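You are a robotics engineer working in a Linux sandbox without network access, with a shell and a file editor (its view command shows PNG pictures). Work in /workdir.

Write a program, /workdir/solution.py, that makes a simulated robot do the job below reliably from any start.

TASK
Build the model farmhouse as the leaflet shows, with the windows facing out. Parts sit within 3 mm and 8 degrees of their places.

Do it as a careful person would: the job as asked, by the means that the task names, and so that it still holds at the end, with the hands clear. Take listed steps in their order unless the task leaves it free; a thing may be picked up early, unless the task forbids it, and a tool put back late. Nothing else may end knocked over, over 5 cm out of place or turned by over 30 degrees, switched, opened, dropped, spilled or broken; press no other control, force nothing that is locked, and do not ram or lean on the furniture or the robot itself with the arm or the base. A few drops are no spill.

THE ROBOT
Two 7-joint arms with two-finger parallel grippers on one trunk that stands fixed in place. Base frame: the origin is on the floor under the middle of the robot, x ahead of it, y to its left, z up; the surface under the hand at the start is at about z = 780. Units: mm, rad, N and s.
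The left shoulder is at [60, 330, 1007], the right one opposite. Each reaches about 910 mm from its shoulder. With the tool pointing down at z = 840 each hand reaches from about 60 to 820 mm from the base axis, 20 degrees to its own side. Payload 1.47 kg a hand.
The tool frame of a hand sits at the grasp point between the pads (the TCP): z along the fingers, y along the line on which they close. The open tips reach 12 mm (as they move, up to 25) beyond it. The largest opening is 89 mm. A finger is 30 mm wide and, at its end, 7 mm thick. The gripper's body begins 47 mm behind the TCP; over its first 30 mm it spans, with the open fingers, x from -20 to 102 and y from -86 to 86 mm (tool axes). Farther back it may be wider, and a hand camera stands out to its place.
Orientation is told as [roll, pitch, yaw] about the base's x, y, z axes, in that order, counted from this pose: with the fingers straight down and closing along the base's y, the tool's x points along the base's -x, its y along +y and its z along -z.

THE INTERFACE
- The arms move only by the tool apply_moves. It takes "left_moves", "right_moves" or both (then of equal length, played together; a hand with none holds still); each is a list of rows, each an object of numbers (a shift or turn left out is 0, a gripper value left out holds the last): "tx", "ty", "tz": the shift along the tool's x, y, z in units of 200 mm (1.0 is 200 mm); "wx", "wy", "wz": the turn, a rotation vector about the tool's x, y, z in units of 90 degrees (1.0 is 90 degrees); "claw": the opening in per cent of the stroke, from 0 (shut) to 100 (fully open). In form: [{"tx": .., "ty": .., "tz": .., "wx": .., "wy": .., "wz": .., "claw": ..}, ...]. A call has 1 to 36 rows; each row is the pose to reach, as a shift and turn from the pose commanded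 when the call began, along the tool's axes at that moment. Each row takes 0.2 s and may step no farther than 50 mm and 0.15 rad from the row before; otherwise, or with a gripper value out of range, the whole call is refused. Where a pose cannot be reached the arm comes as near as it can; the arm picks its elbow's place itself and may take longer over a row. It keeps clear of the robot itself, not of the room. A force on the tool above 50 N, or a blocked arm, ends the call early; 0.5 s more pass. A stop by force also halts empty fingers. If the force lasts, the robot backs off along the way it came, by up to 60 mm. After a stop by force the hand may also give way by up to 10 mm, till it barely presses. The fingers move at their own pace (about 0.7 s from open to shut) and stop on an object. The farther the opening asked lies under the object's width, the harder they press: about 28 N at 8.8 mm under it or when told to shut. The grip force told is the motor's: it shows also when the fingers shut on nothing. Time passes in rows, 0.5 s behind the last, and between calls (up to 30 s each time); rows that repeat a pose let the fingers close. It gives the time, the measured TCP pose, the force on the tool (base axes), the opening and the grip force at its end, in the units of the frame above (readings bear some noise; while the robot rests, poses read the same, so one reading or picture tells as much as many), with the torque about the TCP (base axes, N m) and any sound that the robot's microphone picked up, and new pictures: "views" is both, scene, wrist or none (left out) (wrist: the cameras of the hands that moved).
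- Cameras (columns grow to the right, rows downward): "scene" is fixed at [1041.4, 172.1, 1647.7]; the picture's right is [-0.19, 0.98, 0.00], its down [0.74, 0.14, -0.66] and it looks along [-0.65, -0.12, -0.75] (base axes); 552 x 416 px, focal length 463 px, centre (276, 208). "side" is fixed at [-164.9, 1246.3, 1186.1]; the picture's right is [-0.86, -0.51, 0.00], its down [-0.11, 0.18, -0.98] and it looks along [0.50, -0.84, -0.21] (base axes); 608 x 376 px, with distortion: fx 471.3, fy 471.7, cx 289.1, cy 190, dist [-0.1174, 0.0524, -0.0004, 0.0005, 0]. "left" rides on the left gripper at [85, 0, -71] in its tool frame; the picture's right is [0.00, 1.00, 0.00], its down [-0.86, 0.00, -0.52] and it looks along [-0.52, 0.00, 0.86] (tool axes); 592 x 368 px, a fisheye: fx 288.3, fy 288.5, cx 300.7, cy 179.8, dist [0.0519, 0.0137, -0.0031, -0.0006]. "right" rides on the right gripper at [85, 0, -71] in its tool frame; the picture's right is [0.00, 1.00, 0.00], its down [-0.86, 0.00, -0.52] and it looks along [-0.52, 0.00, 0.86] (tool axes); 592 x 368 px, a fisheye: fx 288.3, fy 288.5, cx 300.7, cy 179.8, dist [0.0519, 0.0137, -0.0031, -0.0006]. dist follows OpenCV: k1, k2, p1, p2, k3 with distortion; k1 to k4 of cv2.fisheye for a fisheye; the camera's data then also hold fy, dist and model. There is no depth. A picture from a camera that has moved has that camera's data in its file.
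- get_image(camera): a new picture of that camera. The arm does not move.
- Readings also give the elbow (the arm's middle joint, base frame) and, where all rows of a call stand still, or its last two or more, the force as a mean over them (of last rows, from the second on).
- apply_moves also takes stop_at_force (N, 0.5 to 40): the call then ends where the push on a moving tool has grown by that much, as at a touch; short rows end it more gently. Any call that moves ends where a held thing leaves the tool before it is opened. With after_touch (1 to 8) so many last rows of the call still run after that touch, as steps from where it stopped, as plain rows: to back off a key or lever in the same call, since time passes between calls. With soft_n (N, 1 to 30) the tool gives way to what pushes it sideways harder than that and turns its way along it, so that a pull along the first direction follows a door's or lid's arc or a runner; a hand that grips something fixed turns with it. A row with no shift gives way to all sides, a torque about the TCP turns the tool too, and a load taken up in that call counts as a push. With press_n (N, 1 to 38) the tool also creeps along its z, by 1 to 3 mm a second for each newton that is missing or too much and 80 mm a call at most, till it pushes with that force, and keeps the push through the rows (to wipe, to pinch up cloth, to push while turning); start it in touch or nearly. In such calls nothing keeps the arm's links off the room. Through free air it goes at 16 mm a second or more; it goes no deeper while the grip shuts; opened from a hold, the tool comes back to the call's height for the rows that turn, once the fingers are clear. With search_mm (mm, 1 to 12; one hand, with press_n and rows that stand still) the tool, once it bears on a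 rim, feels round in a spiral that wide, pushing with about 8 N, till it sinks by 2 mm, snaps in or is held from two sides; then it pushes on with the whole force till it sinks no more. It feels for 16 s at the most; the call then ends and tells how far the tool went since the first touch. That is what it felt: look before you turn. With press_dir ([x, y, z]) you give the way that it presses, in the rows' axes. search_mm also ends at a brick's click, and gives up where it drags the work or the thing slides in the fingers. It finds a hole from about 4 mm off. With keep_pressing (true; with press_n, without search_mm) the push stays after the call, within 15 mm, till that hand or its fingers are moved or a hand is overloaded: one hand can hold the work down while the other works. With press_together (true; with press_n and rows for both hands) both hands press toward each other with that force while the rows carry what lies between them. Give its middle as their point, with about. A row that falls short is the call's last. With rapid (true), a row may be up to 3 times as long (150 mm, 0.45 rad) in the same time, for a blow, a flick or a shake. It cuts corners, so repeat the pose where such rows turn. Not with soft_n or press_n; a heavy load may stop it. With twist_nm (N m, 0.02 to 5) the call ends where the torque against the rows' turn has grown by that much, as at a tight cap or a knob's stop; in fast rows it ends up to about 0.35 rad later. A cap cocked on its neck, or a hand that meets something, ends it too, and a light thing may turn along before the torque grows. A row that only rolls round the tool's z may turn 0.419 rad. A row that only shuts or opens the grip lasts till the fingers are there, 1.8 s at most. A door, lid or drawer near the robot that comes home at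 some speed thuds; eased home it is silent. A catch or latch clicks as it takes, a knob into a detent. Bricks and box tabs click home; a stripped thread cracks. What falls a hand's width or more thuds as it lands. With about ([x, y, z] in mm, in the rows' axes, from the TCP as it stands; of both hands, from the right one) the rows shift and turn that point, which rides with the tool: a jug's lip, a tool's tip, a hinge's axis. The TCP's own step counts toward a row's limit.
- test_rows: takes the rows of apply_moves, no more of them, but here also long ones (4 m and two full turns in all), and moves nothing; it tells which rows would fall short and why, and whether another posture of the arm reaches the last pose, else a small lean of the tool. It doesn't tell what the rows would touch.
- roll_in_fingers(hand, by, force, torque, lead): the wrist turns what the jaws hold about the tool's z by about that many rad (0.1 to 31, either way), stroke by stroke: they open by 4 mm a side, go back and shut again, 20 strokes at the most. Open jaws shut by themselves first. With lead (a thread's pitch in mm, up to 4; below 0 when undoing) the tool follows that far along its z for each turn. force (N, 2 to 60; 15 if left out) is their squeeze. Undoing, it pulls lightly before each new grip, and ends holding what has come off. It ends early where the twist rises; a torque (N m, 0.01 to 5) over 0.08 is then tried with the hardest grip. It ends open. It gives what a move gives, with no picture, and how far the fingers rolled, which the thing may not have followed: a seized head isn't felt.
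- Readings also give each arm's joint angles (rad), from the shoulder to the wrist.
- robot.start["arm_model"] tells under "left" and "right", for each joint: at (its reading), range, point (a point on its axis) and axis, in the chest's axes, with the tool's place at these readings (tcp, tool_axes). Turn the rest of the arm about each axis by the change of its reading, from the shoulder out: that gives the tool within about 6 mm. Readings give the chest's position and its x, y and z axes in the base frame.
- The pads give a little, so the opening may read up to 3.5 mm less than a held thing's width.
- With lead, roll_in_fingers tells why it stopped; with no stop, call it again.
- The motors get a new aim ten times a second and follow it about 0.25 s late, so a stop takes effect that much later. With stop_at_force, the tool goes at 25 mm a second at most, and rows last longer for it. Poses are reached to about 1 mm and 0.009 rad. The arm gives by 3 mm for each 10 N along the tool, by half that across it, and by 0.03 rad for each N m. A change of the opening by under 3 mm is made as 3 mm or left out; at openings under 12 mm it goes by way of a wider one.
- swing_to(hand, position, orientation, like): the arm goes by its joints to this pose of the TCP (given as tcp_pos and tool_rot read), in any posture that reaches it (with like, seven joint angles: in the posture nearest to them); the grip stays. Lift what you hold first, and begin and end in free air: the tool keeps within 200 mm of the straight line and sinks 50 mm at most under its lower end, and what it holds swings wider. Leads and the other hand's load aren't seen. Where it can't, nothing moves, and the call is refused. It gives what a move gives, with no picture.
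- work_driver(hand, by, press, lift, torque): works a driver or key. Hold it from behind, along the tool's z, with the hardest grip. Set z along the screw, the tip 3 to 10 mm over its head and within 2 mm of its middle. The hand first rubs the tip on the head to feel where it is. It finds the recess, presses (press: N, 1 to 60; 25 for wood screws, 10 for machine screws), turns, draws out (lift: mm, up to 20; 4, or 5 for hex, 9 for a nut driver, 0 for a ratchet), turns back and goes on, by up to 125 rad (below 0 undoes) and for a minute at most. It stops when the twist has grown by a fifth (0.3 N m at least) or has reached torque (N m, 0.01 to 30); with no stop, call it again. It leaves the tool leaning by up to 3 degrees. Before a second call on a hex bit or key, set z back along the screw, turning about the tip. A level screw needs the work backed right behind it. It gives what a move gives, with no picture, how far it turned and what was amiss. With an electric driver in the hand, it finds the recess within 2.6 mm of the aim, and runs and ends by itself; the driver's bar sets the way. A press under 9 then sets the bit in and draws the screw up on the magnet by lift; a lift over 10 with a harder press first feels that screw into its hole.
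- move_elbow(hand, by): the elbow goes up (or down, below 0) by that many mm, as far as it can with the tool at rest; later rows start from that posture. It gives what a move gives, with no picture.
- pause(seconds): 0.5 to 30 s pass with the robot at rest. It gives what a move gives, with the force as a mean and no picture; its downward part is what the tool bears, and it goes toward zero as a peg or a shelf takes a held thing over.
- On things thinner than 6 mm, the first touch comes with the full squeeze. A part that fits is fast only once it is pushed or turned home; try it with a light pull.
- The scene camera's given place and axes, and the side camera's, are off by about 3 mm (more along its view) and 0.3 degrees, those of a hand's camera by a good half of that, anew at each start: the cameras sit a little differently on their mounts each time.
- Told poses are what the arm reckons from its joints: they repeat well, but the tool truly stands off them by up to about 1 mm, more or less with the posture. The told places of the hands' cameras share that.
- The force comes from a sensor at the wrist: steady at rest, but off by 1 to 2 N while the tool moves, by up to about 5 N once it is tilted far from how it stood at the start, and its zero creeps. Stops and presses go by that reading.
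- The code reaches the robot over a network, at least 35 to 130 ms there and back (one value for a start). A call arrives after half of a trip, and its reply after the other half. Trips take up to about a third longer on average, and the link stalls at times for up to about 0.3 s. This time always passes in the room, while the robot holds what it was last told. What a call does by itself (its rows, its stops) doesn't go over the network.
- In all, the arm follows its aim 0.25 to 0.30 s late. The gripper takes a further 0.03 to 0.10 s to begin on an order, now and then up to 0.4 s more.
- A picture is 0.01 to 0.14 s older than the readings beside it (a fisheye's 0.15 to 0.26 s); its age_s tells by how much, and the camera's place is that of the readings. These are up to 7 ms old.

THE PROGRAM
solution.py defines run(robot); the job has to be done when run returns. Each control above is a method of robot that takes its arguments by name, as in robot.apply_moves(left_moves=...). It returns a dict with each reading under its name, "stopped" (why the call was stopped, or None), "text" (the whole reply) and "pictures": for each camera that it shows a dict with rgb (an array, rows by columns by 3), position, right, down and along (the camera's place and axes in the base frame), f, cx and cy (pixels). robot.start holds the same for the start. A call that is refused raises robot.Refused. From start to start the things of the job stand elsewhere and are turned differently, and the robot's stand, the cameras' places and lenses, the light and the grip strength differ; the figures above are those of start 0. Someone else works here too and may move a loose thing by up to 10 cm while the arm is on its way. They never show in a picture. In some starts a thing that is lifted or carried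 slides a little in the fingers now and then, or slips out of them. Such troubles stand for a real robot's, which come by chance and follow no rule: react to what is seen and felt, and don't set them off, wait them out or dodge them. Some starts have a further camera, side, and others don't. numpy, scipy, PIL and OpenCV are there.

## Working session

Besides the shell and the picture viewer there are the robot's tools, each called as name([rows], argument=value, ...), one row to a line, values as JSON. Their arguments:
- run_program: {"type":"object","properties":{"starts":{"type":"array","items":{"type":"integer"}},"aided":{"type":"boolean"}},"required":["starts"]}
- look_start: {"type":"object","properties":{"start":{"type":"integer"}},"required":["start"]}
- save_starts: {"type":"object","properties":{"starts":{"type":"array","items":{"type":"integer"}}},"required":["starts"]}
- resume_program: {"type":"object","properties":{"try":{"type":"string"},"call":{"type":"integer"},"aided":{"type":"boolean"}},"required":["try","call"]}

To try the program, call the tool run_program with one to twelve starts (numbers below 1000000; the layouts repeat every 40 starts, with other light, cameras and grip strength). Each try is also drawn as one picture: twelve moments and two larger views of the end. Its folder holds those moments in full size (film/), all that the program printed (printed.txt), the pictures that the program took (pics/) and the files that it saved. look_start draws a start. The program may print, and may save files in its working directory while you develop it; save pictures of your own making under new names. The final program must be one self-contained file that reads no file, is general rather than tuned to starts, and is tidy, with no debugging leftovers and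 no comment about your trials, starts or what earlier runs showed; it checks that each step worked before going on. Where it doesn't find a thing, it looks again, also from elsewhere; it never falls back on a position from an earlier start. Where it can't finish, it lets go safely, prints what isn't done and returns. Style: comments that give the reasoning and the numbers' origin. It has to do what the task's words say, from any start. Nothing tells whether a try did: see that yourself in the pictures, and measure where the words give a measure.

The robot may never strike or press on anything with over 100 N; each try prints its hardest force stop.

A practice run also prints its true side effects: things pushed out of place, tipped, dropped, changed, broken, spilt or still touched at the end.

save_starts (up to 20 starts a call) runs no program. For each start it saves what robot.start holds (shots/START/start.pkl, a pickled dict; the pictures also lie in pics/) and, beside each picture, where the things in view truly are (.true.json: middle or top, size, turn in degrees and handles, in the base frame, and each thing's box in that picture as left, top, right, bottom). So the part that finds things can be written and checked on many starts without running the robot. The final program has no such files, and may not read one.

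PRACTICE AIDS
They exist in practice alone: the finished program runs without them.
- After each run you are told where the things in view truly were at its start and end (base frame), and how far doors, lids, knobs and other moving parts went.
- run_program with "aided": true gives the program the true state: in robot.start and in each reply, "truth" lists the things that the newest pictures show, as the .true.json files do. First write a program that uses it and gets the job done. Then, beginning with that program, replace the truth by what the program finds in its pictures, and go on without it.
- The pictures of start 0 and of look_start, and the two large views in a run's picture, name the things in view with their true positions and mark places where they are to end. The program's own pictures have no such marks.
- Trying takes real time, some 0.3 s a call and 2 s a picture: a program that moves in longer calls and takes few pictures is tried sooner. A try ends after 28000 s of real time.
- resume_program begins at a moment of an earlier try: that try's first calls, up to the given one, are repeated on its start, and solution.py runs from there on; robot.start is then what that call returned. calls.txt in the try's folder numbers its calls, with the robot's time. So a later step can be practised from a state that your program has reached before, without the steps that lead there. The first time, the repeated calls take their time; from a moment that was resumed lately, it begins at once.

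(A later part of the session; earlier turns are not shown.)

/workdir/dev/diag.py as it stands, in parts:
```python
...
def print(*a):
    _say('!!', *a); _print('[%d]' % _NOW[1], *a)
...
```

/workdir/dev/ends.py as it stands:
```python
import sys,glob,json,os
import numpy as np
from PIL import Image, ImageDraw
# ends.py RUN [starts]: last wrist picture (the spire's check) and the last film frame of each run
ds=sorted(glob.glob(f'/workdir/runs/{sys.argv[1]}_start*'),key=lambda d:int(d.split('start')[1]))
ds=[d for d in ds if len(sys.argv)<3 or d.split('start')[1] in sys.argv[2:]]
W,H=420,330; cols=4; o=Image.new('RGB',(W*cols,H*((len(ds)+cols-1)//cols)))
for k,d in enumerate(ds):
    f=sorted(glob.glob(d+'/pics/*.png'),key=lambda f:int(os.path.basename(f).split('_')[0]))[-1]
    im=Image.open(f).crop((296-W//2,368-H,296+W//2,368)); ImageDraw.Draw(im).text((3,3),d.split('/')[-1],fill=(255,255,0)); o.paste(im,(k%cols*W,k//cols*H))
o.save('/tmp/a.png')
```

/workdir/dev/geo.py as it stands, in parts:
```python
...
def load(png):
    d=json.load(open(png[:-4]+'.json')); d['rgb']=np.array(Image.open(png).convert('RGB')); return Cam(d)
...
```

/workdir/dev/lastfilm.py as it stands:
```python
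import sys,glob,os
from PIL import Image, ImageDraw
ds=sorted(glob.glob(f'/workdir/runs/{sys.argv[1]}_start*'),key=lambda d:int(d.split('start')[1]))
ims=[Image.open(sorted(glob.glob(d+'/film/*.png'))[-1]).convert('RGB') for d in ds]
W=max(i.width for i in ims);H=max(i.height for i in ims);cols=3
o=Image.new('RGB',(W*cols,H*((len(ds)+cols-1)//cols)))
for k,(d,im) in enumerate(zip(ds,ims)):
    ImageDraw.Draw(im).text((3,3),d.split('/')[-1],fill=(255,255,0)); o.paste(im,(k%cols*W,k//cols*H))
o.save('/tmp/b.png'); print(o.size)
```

View /tmp/a.png

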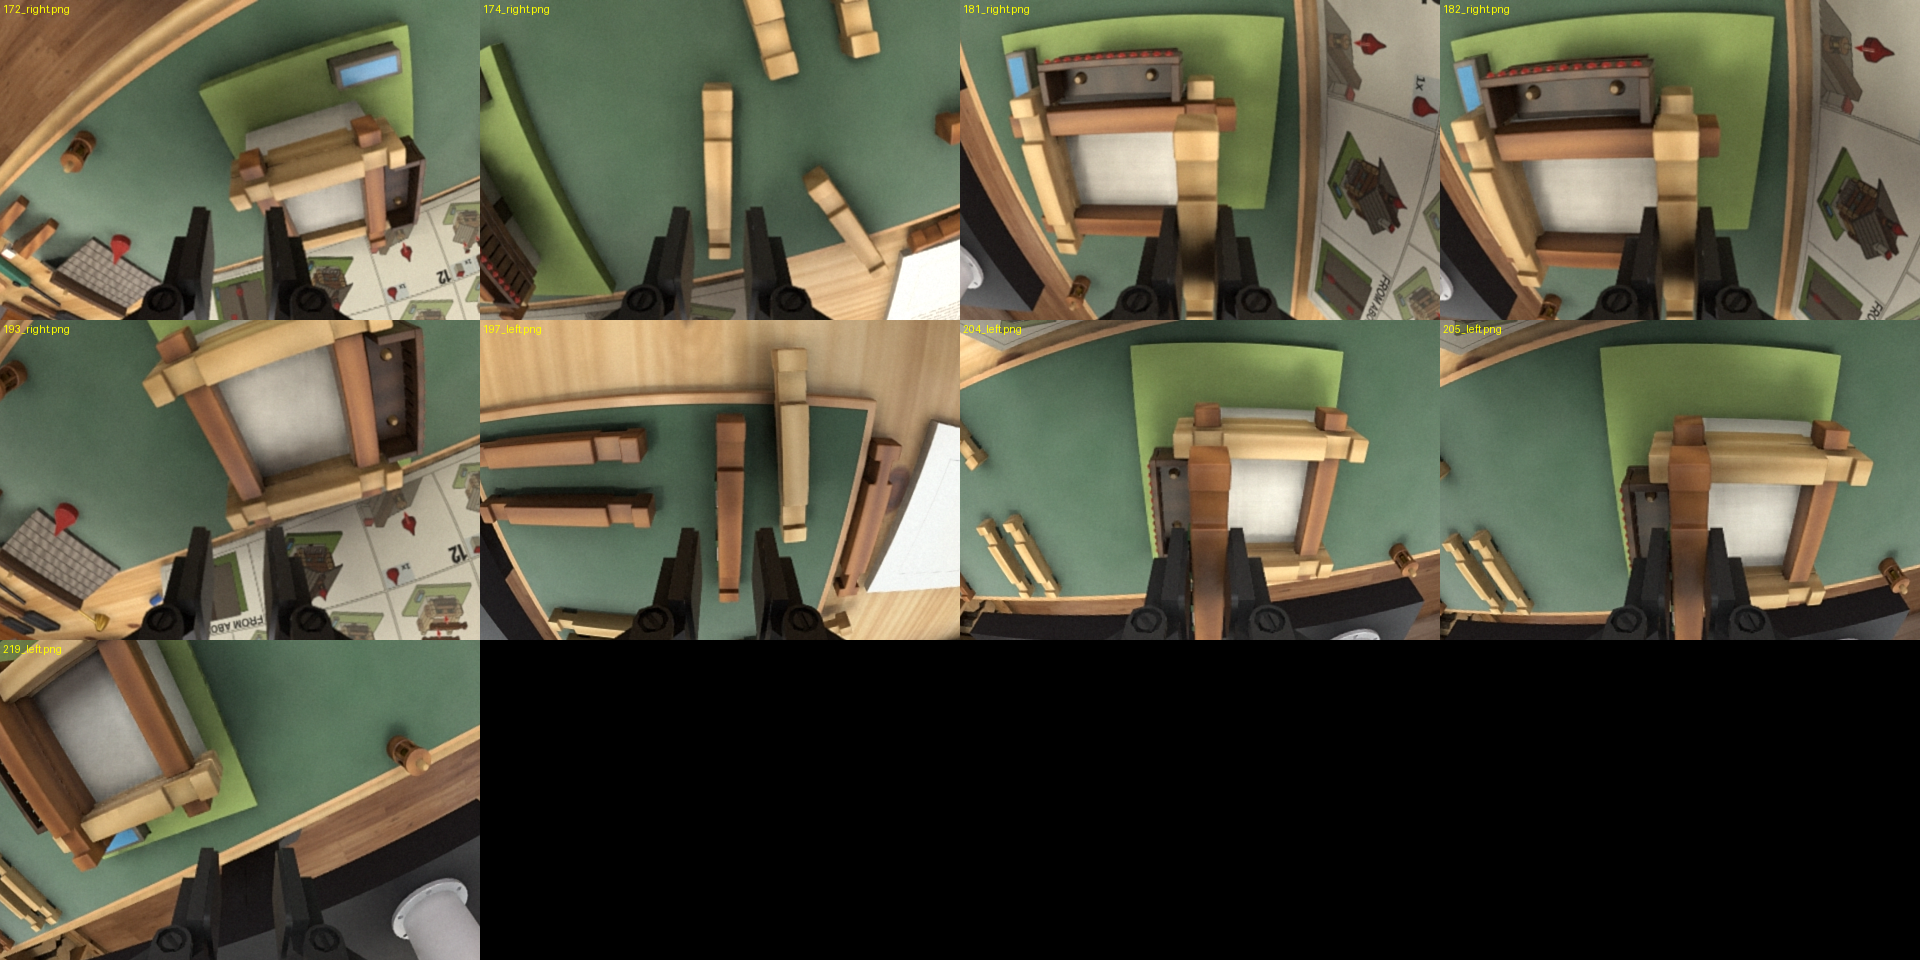

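```bash
cd /workdir && cat > /tmp/rect.py <<'EOF'
import sys,glob,json,os
import numpy as np, cv2
from PIL import Image, ImageDraw
def proj(c,P):
    R=np.array([c['right'],c['down'],c['along']]).T
    q=(P-np.array(c['position']))@R
    r=np.hypot(q[...,0],q[...,1]); a=np.arctan2(r,q[...,2]); k=c['dist']; a2=a*a
    s=a*(1+a2*(k[0]+a2*(k[1]+a2*(k[2]+a2*k[3]))))/r
    return np.stack([q[...,0]*s*c['f']+c['cx'],q[...,1]*s*c['fy']+c['cy']],-1)
items=[('035_start39',(473,-193.3,864),(-0.14,-0.99)),('035_start39',(484,-121,864),(0.14,0.99)),
 ('035_start36',(429,50,864),(-1,0)),('035_start37',(479,-1,864),(-1,0)),('035_start38',(529,0,864),(-1,0))]
rows=[]
for run,m,n in items:
    n=np.array([*n,0.]);m=np.array(m,float);u=np.cross([0,0,1],n)
    S=6
    xs=np.arange(-45,45,1/S);zs=np.arange(14,-14,-1/S)
    P=m+7.3*n+xs[None,:,None]*u+zs[:,None,None]*np.array([0,0,1.])
    c_=[]
    for f in sorted(glob.glob(f'runs/{run}/pics/*_[lr][ei]*.json')):
        c=json.load(open(f)); k=int(os.path.basename(f).split('_')[0])
        d=np.array(c['position'])-m; dist=np.linalg.norm(d)
        px=proj(c,P)
        if k>190 and d@n/dist>0.45 and dist<300 and px.min()>0 and px[...,0].max()<592 and px[...,1].max()<368:
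            c_.append((-(d@n/dist)/dist,f,px))
    for _,f,px in sorted(c_,key=lambda t:t[0])[:3]:
        im=np.array(Image.open(f[:-4]+'png').convert('RGB'))
        r=cv2.remap(im,px.astype(np.float32),None,cv2.INTER_CUBIC)
        r=Image.fromarray(np.clip(r*1.5,0,255).astype(np.uint8)); ImageDraw.Draw(r).text((2,2),f[5:],fill=(255,255,0)); rows.append(r)
W,H=rows[0].size
o=Image.new('RGB',(W*3,H*((len(rows)+2)//3)))
for k,r in enumerate(rows): o.paste(r,(k%3*W,k//3*H))
o.save('/tmp/a.png'); print(len(rows))
EOF
python /tmp/rect.py
```

```text
14
```

View /tmp/a.png

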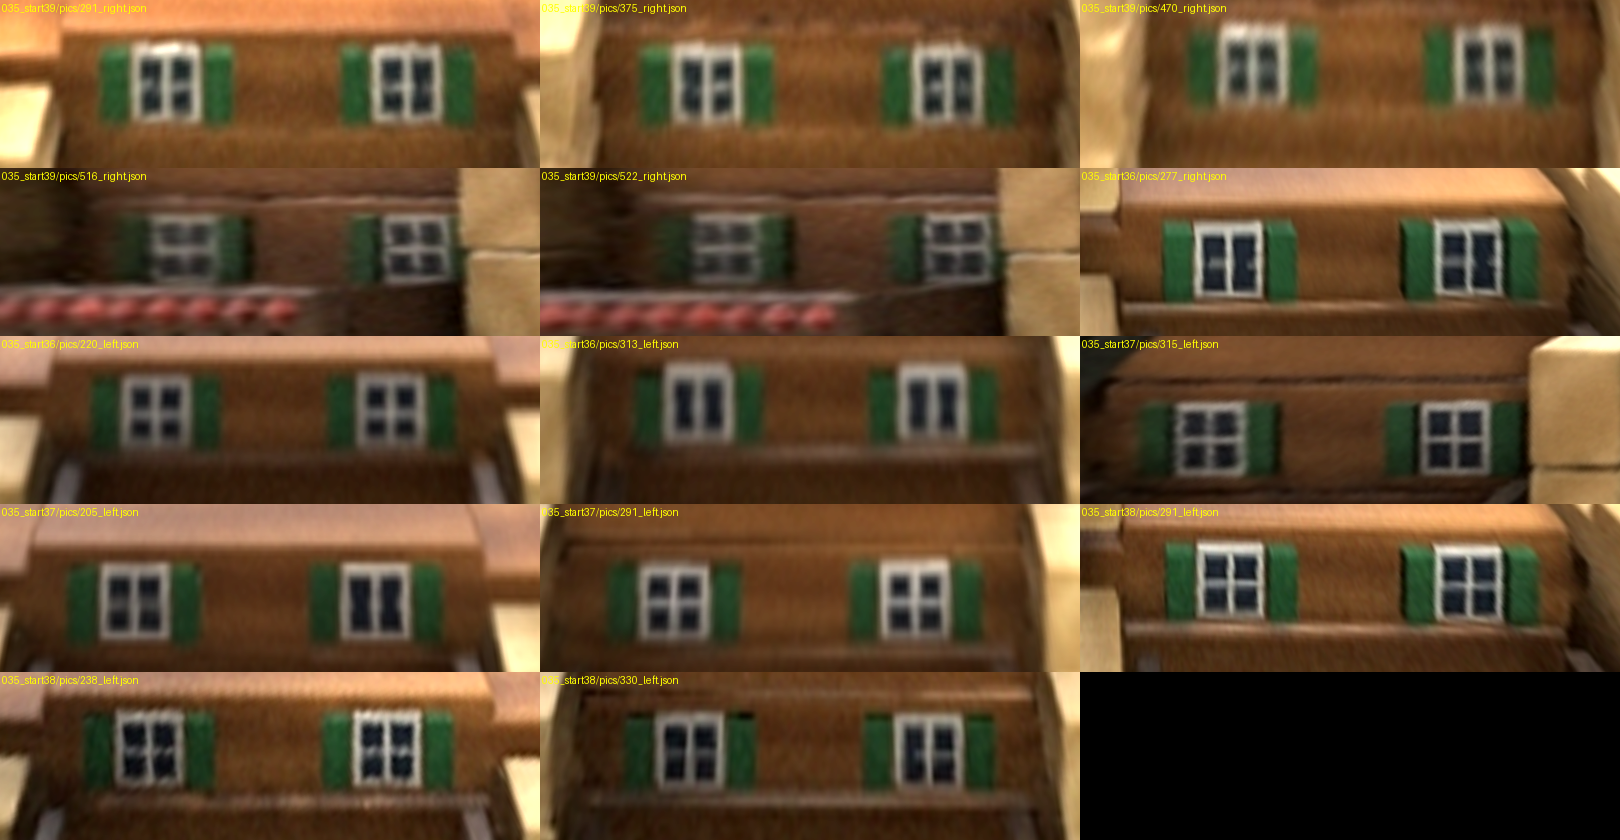

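```bash
cd /workdir && python dev/ends.py 035; python dev/lastfilm.py 035; tail -n 20 runs/035_start3*/printed.txt
```

```text
(1920, 800)
==> runs/035_start36/printed.txt <==

==> runs/035_start37/printed.txt <==

==> runs/035_start38/printed.txt <==

==> runs/035_start39/printed.txt <==
the balcony is no longer where it was
the long beam is no longer where it was
```

View /tmp/a.png

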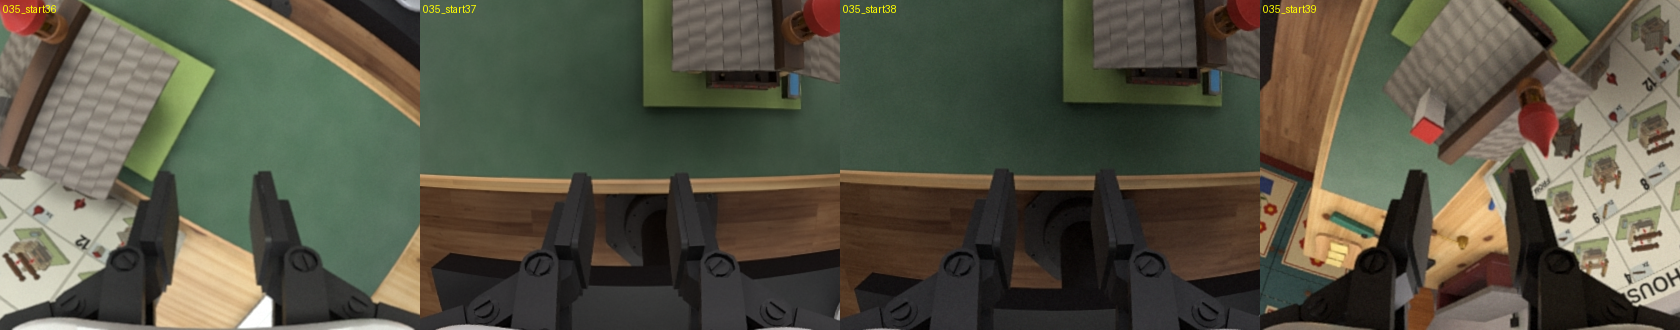

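View /tmp/b.png

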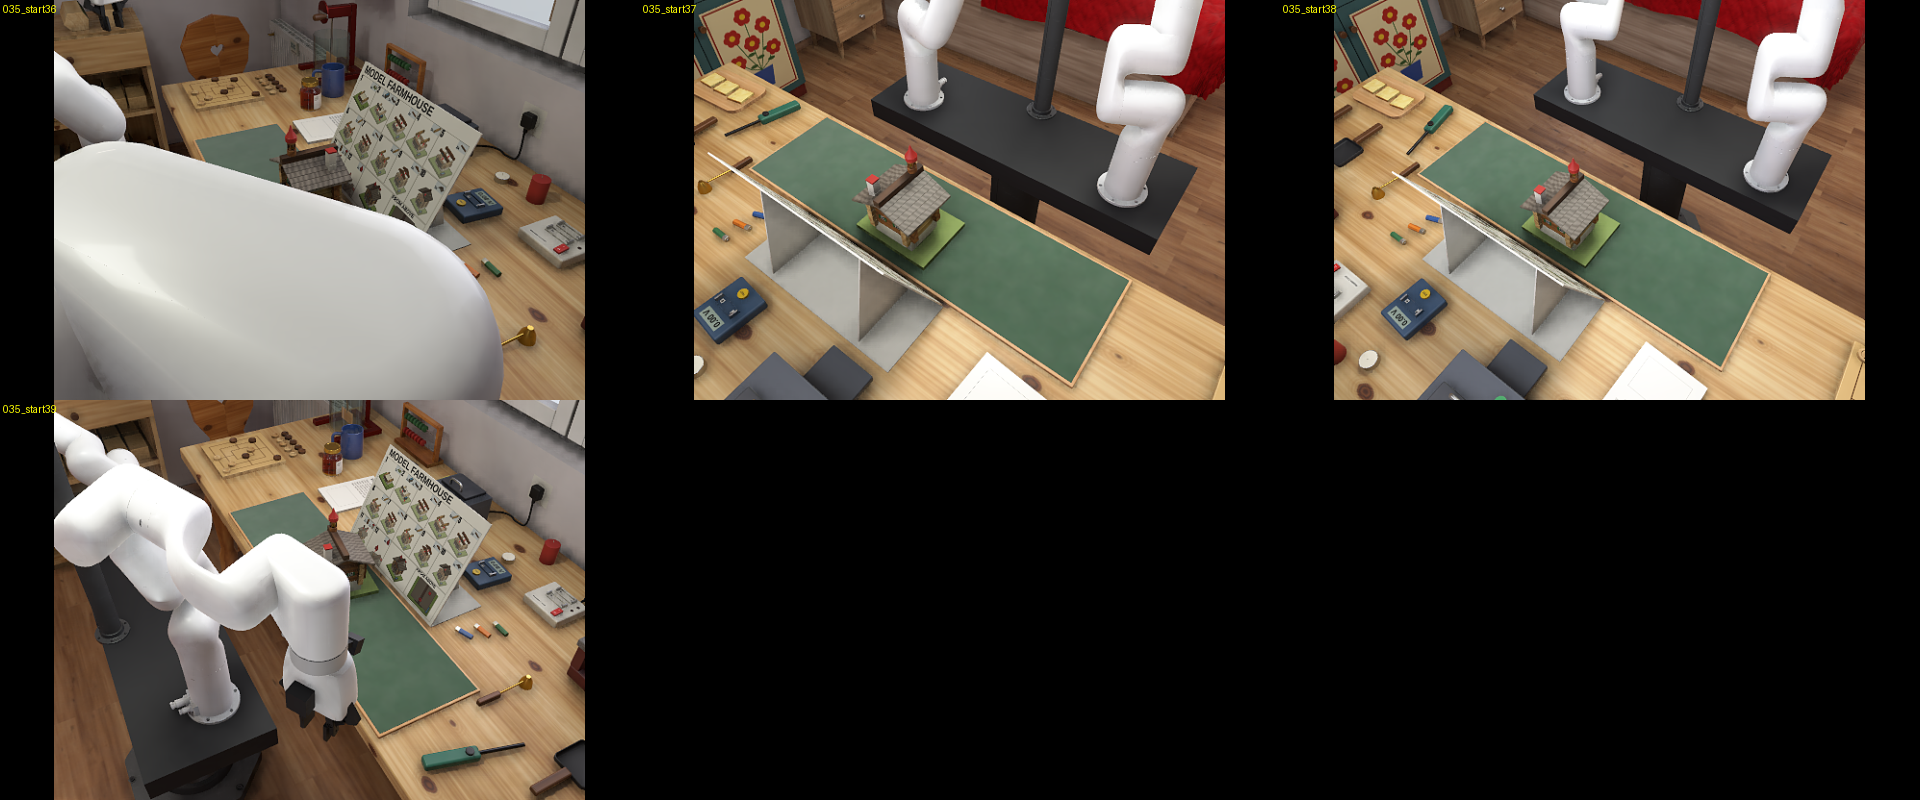

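```bash
cd /workdir && ls shots | head -50 | tr '\n' ' '; f=$(ls shots/*/pics/*.true.json | head -3); for x in $f; do echo $x; python -c "
import json,sys
d=json.load(open('$x'))
print(type(d), len(d))
print(json.dumps(d)[:900])
"; done; cat dev/finals.py; tail -5 runs/035_start37/calls.txt | cut -c1-300; cat src/h_handle.py
```

```text
0 1 10 11 12 123 13 14 15 16 163 17 18 19 2 20 21 22 23 24 25 26 27 28 29 3 4 40 41 42 43 44 45 46 47 48 49 5 50 51 52 53 54 55 56 6 7 8 83 9 shots/0/pics/000_left.true.json
<class 'dict'> 2
{"time_s": 0.0, "things": [{"name": "farmhouse base", "centre": [447.0, 55.0, 817.0], "size": [196.0, 148.0, 57.0], "yaw": -90.0, "tilt": 0, "foot_top_z": [789.0, 846.0], "box": [142, 108, 269, 207]}, {"name": "model balcony", "centre": [387.0, -96.0, 800.0], "size": [72.0, 22.0, 22.0], "yaw": 119.0, "tilt": 0, "foot_top_z": [789.0, 811.0], "box": [99, 107, 139, 143]}, {"name": "model water trough", "centre": [317.0, 23.0, 798.0], "size": [18.0, 46.0, 18.0], "yaw": 38.0, "tilt": 0, "foot_top_z": [789.0, 807.0], "box": [160, 62, 191, 93]}, {"name": "long beam", "centre": [369.0, 487.0, 798.0], "size": [128.0, 14.0, 18.0], "yaw": 4.0, "tilt": 0, "foot_top_z": [789.0, 807.0], "box": [453, 72, 488, 151]}, {"name": "long beam", "centre": [357.0, 448.0, 798.0], "size": [128.0, 14.0, 18.0], "yaw": 0.0, "tilt": 0, "foot_top_z": [789.0, 807.0], "box": [433, 62, 471, 145]}, {"name": "short beam", 
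shots/0/pics/000_right.true.json
<class 'dict'> 2
{"time_s": 0.0, "things": [{"name": "farmhouse base", "centre": [447.0, 55.0, 817.0], "size": [196.0, 148.0, 57.0], "yaw": -90.0, "tilt": 0, "foot_top_z": [789.0, 846.0], "box": [311, -22, 480, 108]}, {"name": "model balcony", "centre": [387.0, -96.0, 800.0], "size": [72.0, 22.0, 22.0], "yaw": 119.0, "tilt": 0, "foot_top_z": [789.0, 811.0], "box": [236, -33, 300, 14]}, {"name": "model water trough", "centre": [317.0, 23.0, 798.0], "size": [18.0, 46.0, 18.0], "yaw": 38.0, "tilt": 0, "foot_top_z": [789.0, 807.0], "box": [347, -83, 395, -43]}, {"name": "long beam", "centre": [369.0, 487.0, 798.0], "size": [128.0, 14.0, 18.0], "yaw": 4.0, "tilt": 0, "foot_top_z": [789.0, 807.0], "box": [580, -19, 646, 86]}, {"name": "long beam", "centre": [357.0, 448.0, 798.0], "size": [128.0, 14.0, 18.0], "yaw": 0.0, "tilt": 0, "foot_top_z": [789.0, 807.0], "box": [566, -33, 640, 78]}, {"name": "short beam"
shots/0/pics/000_scene.true.json
<class 'dict'> 2
{"time_s": 0.0, "things": [{"name": "farmhouse base", "centre": [447.0, 55.0, 817.0], "size": [196.0, 148.0, 57.0], "yaw": -90.0, "tilt": 0, "foot_top_z": [789.0, 846.0], "box": [222, 221, 320, 290]}, {"name": "model balcony", "centre": [387.0, -96.0, 800.0], "size": [72.0, 22.0, 22.0], "yaw": 119.0, "tilt": 0, "foot_top_z": [789.0, 811.0], "box": [198, 212, 231, 232]}, {"name": "model water trough", "centre": [317.0, 23.0, 798.0], "size": [18.0, 46.0, 18.0], "yaw": 38.0, "tilt": 0, "foot_top_z": [789.0, 807.0], "box": [260, 200, 280, 215]}, {"name": "long beam", "centre": [369.0, 487.0, 798.0], "size": [128.0, 14.0, 18.0], "yaw": 4.0, "tilt": 0, "foot_top_z": [789.0, 807.0], "box": [460, 230, 478, 282]}, {"name": "long beam", "centre": [357.0, 448.0, 798.0], "size": [128.0, 14.0, 18.0], "yaw":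 0.0, "tilt": 0, "foot_top_z": [789.0, 807.0], "box": [445, 224, 457, 274]}, {"name": "short be
import sys; sys.path.insert(0,'/workdir/dev')
from lg import *
ims=[];labels=[]
for s in sys.argv[2:]:
    for e in load_log(f'{sys.argv[1]}_start{s}'):
        if e.what=='final': ims.append(overlay(e.view,[],[],centre=e.part.middle,half=(70,50),sc=1.6)); labels.append(f'{s} {e.name}')
sheet(ims,'/tmp/a.png',5,labels)
457 901.5 s apply_moves
458 901.5 s test_rows
459 904.7 s apply_moves
460 905.8 s test_rows
461 910.5 s apply_moves


# ----------------------------------------------------------------------------------------------
# Taking a part and setting it down.
# ----------------------------------------------------------------------------------------------
# Shutting 6 mm under a part's width grips with about 20 N, some thirty times the roof's weight.
SQUEEZE = 6
# The longest pins and notches engage over 10 mm.
ENTRY = 12
# How far a part on the ground, one in a hand, and the house may be from where they are thought to be (see fit).
ON_GROUND, IN_AIR, STANDING = (3, 3, 1, 1, 1, 3), (2, 2, 2, 1.5, 1.5, 1.5), (2, 2, 1.5, 0.3, 0.3, 1)


def go(scene, arm, goal, gap=None):
    """Takes the hand to the goal, and gives the picture from there."""
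    arrived = scene.travel(arm, goal, gap, look=True)
    if not arrived and not arm.load:
        scene.park(arm)
        arrived = scene.travel(arm, goal, gap, look=True)
    if not arrived:
        arm.refused.append(goal)
        raise Trouble(f'the {arm.name} arm has no way to where it is needed')
    return arm.view


def move(arm, goal, step=15, look=False):
    """A short straight move that ought to be free. Going down, it is still ready to stop at a touch."""
    options = {'stop_at_force': TOUCH} if goal[2, 3] < arm.pose[2, 3] - 10 else {}
    stopped = arm.follow(line(arm.pose, goal, step), look=look, **options)
    if stopped:
        raise Trouble(f'the {arm.name} arm was stopped ({stopped})')
    return arm.view


def lower(arm, T, start, step, beyond=0):
    """From start mm above T, goes down to T and a little beyond, till it feels a touch; gives how far
    above T it ended. A stop takes 0.25 s, in which rows of 1 mm add 4 N and rows of 2.5 mm add 10 N.
    The joints stick by up to 0.5 mm; that drops out if the move before this one went down too."""
    top = raised(T, start)
    arm.follow([*line(arm.pose, top, 5), top, *line(top, raised(T, -beyond), step)], stop_at_force=2)
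    return (arm.pose[:3, 3] - T[:3, 3]) @ (raised(T, 1) - T)[:3, 3]


def confirm(scene, part, view, spread=ON_GROUND):
    """Brings the part's pose up to date with a new picture. If it is not there, it counts as lost."""
    score, T = refine(part.kind, part.pose, [view], scene.solids(part), spread)
    if score > SEEN:
        part.pose = T
    elif not part.trusted:
        scene.lose(part)
        raise Trouble(f'the {part.kind.name} is no longer where it was')
    part.trusted = False


def grasp(scene, plan, spread=ON_GROUND):
    """Shuts the fingers on the part where it is."""
    arm, part, expected = plan.arm, plan.part, plan.part.pose
    confirm(scene, part, go(scene, arm, stand_off(arm, part.pose @ plan.tool @ plan.lean), plan.gap), spread)
    part.pose = part.kind.settled(part.pose)
    distance, angle = part.kind.misfit(part.pose, expected)
    if distance > 4 or angle > 6:
        raise Trouble(f'the {part.kind.name} lies {distance:.0f} mm and {angle:.0f} degrees from where it was')
    T = part.pose @ plan.tool @ plan.lean
    scene.tried.append(T)
    move(arm, raised(T, 30), 8)
    short = lower(arm, T, 25, 2.5)
    # An early touch, as on a pad of paper beside the part, does no harm if the pads still reach over it.
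    tip = apply(arm.pose, [0, 0, tip_of(plan.width)])
    if short > 1.5 and not (short < 9 and apply(part.pose, part.kind.shape.corners)[:, 2].max() > tip[2] + 3.5):
        scene.lose(part)
        raise Trouble(f'the fingers met something {short:.0f} mm above their grip on the {part.kind.name}')
    # The fingers centre the part between them; in their plane it stays where it lay.
    x, _, z = (inv(T) @ arm.pose)[:3, 3]
    arm.set_gap(plan.width - SQUEEZE)
    arm.load, arm.grip, arm.width = part, inv(T @ shift(x, 0, z) @ inv(plan.lean)) @ part.pose, plan.width
    if abs(arm.gap - plan.width) > 3:
        arm.load = None
        arm.set_gap(plan.gap)
        scene.lose(part)
        raise Trouble(f'the fingers missed the {part.kind.name}')


def see_load(arm):
    """Measures how the load sits in the fingers; False if the picture does not tell. It can only slide and
    turn in the plane of the pads, and now and then it does, so the fit is also begun from several such slides."""
    shape, pads = arm.load.kind.shape, shift(z=tip_of(arm.width) - 7)

    def fitted(slide, spread, reaches):
        start = arm.pose @ pads @ slide @ inv(pads) @ arm.grip
        T = fit([(shape, UPRIGHT)], start, [arm.view], [], np.array(spread), reaches, arm.pose @ pads)
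        return agreement(shape, T, [arm.view], []), T

    def worth(item):
        # A fit that lies farther from what was known has to score better, by up to 60 per cent.
        distance, angle = apart(item[1] @ inv(arm.grip) @ pads, arm.pose @ pads)
        return item[0] / min(1 + distance / 50 + angle / 20, 1.6)

    if not arm.holds():
        raise Trouble(f'the {arm.load.kind.name} has left the fingers')
    # It slides mostly downward, by as much as the pads reach over it.
    x, _, z = apply(arm.grip, shape.face).T
    depth, down = tip_of(arm.width) - z[np.abs(x) < 15].min(initial=tip_of(arm.width) - 8), -unit(arm.pose[2, :3] * [1, 0, 1])
    fits = [fitted(shift(*aside * X + drop * down) @ turn(Y, angle), (3, 0.4, 3, 0.3, 6, 0.3), (7, 5, 3, 2, 2))
            for aside, drop, angle in itertools.product((0, -6, 6), np.arange(0, (depth - 2) / max(down[2], 0.5), 5), (0, -12, 12))]
    score, T = max(*fits, *(fitted(shift(z=z), (1, 0.4, 1, 0.3, 1.5, 0.3), (4, 3, 2, 2)) for z in (0, 2.5)), key=worth)
    if score > SEEN / 2:
        arm.load.pose, arm.grip = T, inv(arm.pose) @ T
    return score > SEEN / 2


def release_gap(scene, arm, goal):
    """The opening for letting go of the load at the goal; None if the hand has no room there."""
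    return opening(scene, goal @ inv(arm.grip), arm.width, scene.obstacles(arm.load), surface(arm.load.kind.shape, goal), 1)[0]


def release(arm, gap):
    """Lets go and backs off."""
    arm.load = None
    arm.set_gap(gap)
    move(arm, raised(arm.pose, HOVER / 2), 8)
    move(arm, stand_off(arm, raised(arm.pose, -HOVER / 2)))


def set_down(scene, arm, goal):
    """Lays the load on the mat. If it is not clear how it hangs, that is done by feel from higher up."""
    part = arm.load
    go(scene, arm, stand_off(arm, goal @ inv(arm.grip)))
    known = see_load(arm)
    gap = release_gap(scene, arm, goal) or arm.width + 8
    if known:
        move(arm, raised(goal @ inv(arm.grip), 25), 8)
    short = lower(arm, goal @ inv(arm.grip), 6 if known else HOVER, 1.2, 4)
    if known and short > 4:
        raise Trouble(f'something lies where the {part.kind.name} was to be set down')
    corners = apply(part.pose, part.kind.shape.corners)
    part.pose = part.kind.levelled(part.pose, corners[corners[:, 2].argmin()])
    release(arm, gap)
    confirm(scene, part, arm.look())
    part.pose = part.kind.settled(part.pose)


def drag(scene, part, arm, T, way):
    """Draws the part along the ground by the friction of the shut fingers."""
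    confirm(scene, part, go(scene, arm, drawn_back(T), 40))
    scene.tried.append(T)
    arm.set_gap(0)
    move(arm, drawn_back(T, 0), 8)
    if lower(arm, T, 8, 1, 6) > -5:
        arm.follow(line(arm.pose, shift(*way) @ arm.pose, 4), press_n=5, press_dir=(-arm.pose[2, :3]).tolist())
    move(arm, drawn_back(arm.pose, 0))
    move(arm, arm.pose @ shift(z=-HOVER))
    arm.set_gap(40)
    scene.lose(part)


def catch_height(kind):
    """How much too high a part stands that has caught: by a notch or the trough's pit, else by a pin."""
    return COURSE / 2 if kind in (*LOGS, TROUGH) else 8


def feel_rim(arm, T, house):
    """T, corrected in height by a touch: off its place both ways, a log lies on top of the two below.
    It goes 5 mm inward, where a push cannot lever them up, and 9 mm along, away from the balcony."""
    inward = -np.round(unit(apply(inv(house) @ T @ arm.grip, np.zeros(3))[:2]))
    beside = shift(*house[:3, :2] @ (5 * inward + 9 * np.abs(inward[::-1]))) @ T
    move(arm, raised(beside, ENTRY + 5), 5)
    error = lower(arm, beside, ENTRY + 5, 1, -4) - COURSE
    T = raised(T, error if abs(error) < 4 else 0)
    move(arm, raised(T, ENTRY + 4), 5)
    return T


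def straighten(arm, T):
    """Draws the seated load to the middle of its play, which leaves the next part all of its own."""
    for _ in range(3):
        step = difference(T, arm.pose)
        if np.abs(step[:2]).max() > 0.45 or abs(step[5]) > 0.007:
            move(arm, T)


def insert(scene, arm, house, locate):
    """Sets the load into the house. locate gives its goal from a picture. The goal and the load are
    measured in the same picture, so that the errors of arm and camera drop out."""
    def aim():
        if not see_load(arm):
            raise Trouble(f'it is not clear how the {kind.name} sits in the fingers')
        goal = locate(arm.view)
        gap = release_gap(scene, arm, goal)
        if gap is None:
            raise Trouble(f'the fingers have no room to set the {kind.name} in as they hold it')
        return goal, goal @ inv(arm.grip), gap

    kind = arm.load.kind
    # The play is 1 mm each way and nothing is chamfered. After a catch, feel round in steps of a little less.
    offsets = sorted(0.85 * grid(range(-2, 3), range(-2, 3), 0).reshape(-1, 3), key=np.linalg.norm)
    _, T, _ = aim()
    # With the short lift a log stays in the notch that it has found and draws it along till the other fits too.
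    for count, lift in ((9, ENTRY), (9, 2.5), (21, ENTRY)):
        move(arm, raised(T, ENTRY + 10), 8, look=True)
        goal, T, gap = aim()
        if kind in LOGS:
            T = feel_rim(arm, T, house.pose)
        move(arm, raised(T, ENTRY), 5)
        height = ENTRY
        for offset in offsets[:count]:
            height = lower(arm, shift(*goal[:3, :3] @ offset) @ T, min(height + lift, ENTRY), 1, 4)
            if not arm.holds():
                raise Trouble(f'the {kind.name} has left the fingers')
            if height < catch_height(kind) / 2:
                straighten(arm, raised(T, height + 0.5))
                return release(arm, gap)
    raise Trouble(f'the {kind.name} catches on the way into its place')


def is_seated(scene, part, goal, view):
    """Whether the picture shows every corner of the part much nearer its place than a catch would leave it.
    The play allows it 1 mm sideways, so the fit is told that anything more is rather a matter of height."""
    shape = part.kind.shape
    angle = np.degrees(0.7 / shape.radius)
    fits = [refine(part.kind, T, [view], scene.solids(part), (0.7, 0.7, 2, 3 * angle, 3 * angle, angle))
            for T in (goal, part.pose, shift(z=catch_height(part.kind)) @ goal)]
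    score, T = max(fits, key=first)
    if score > SEEN:
        part.pose = T
    errors = apply(T, shape.corners) - apply(goal, shape.corners)
    # Nothing can sink into the house, so a corner that looks too low is half the picture's error.
    errors[errors[:, 2] < 0, 2] /= 2
    return score > SEEN and np.linalg.norm(errors, axis=1).max() < min(0.67 * catch_height(part.kind), 4)
```

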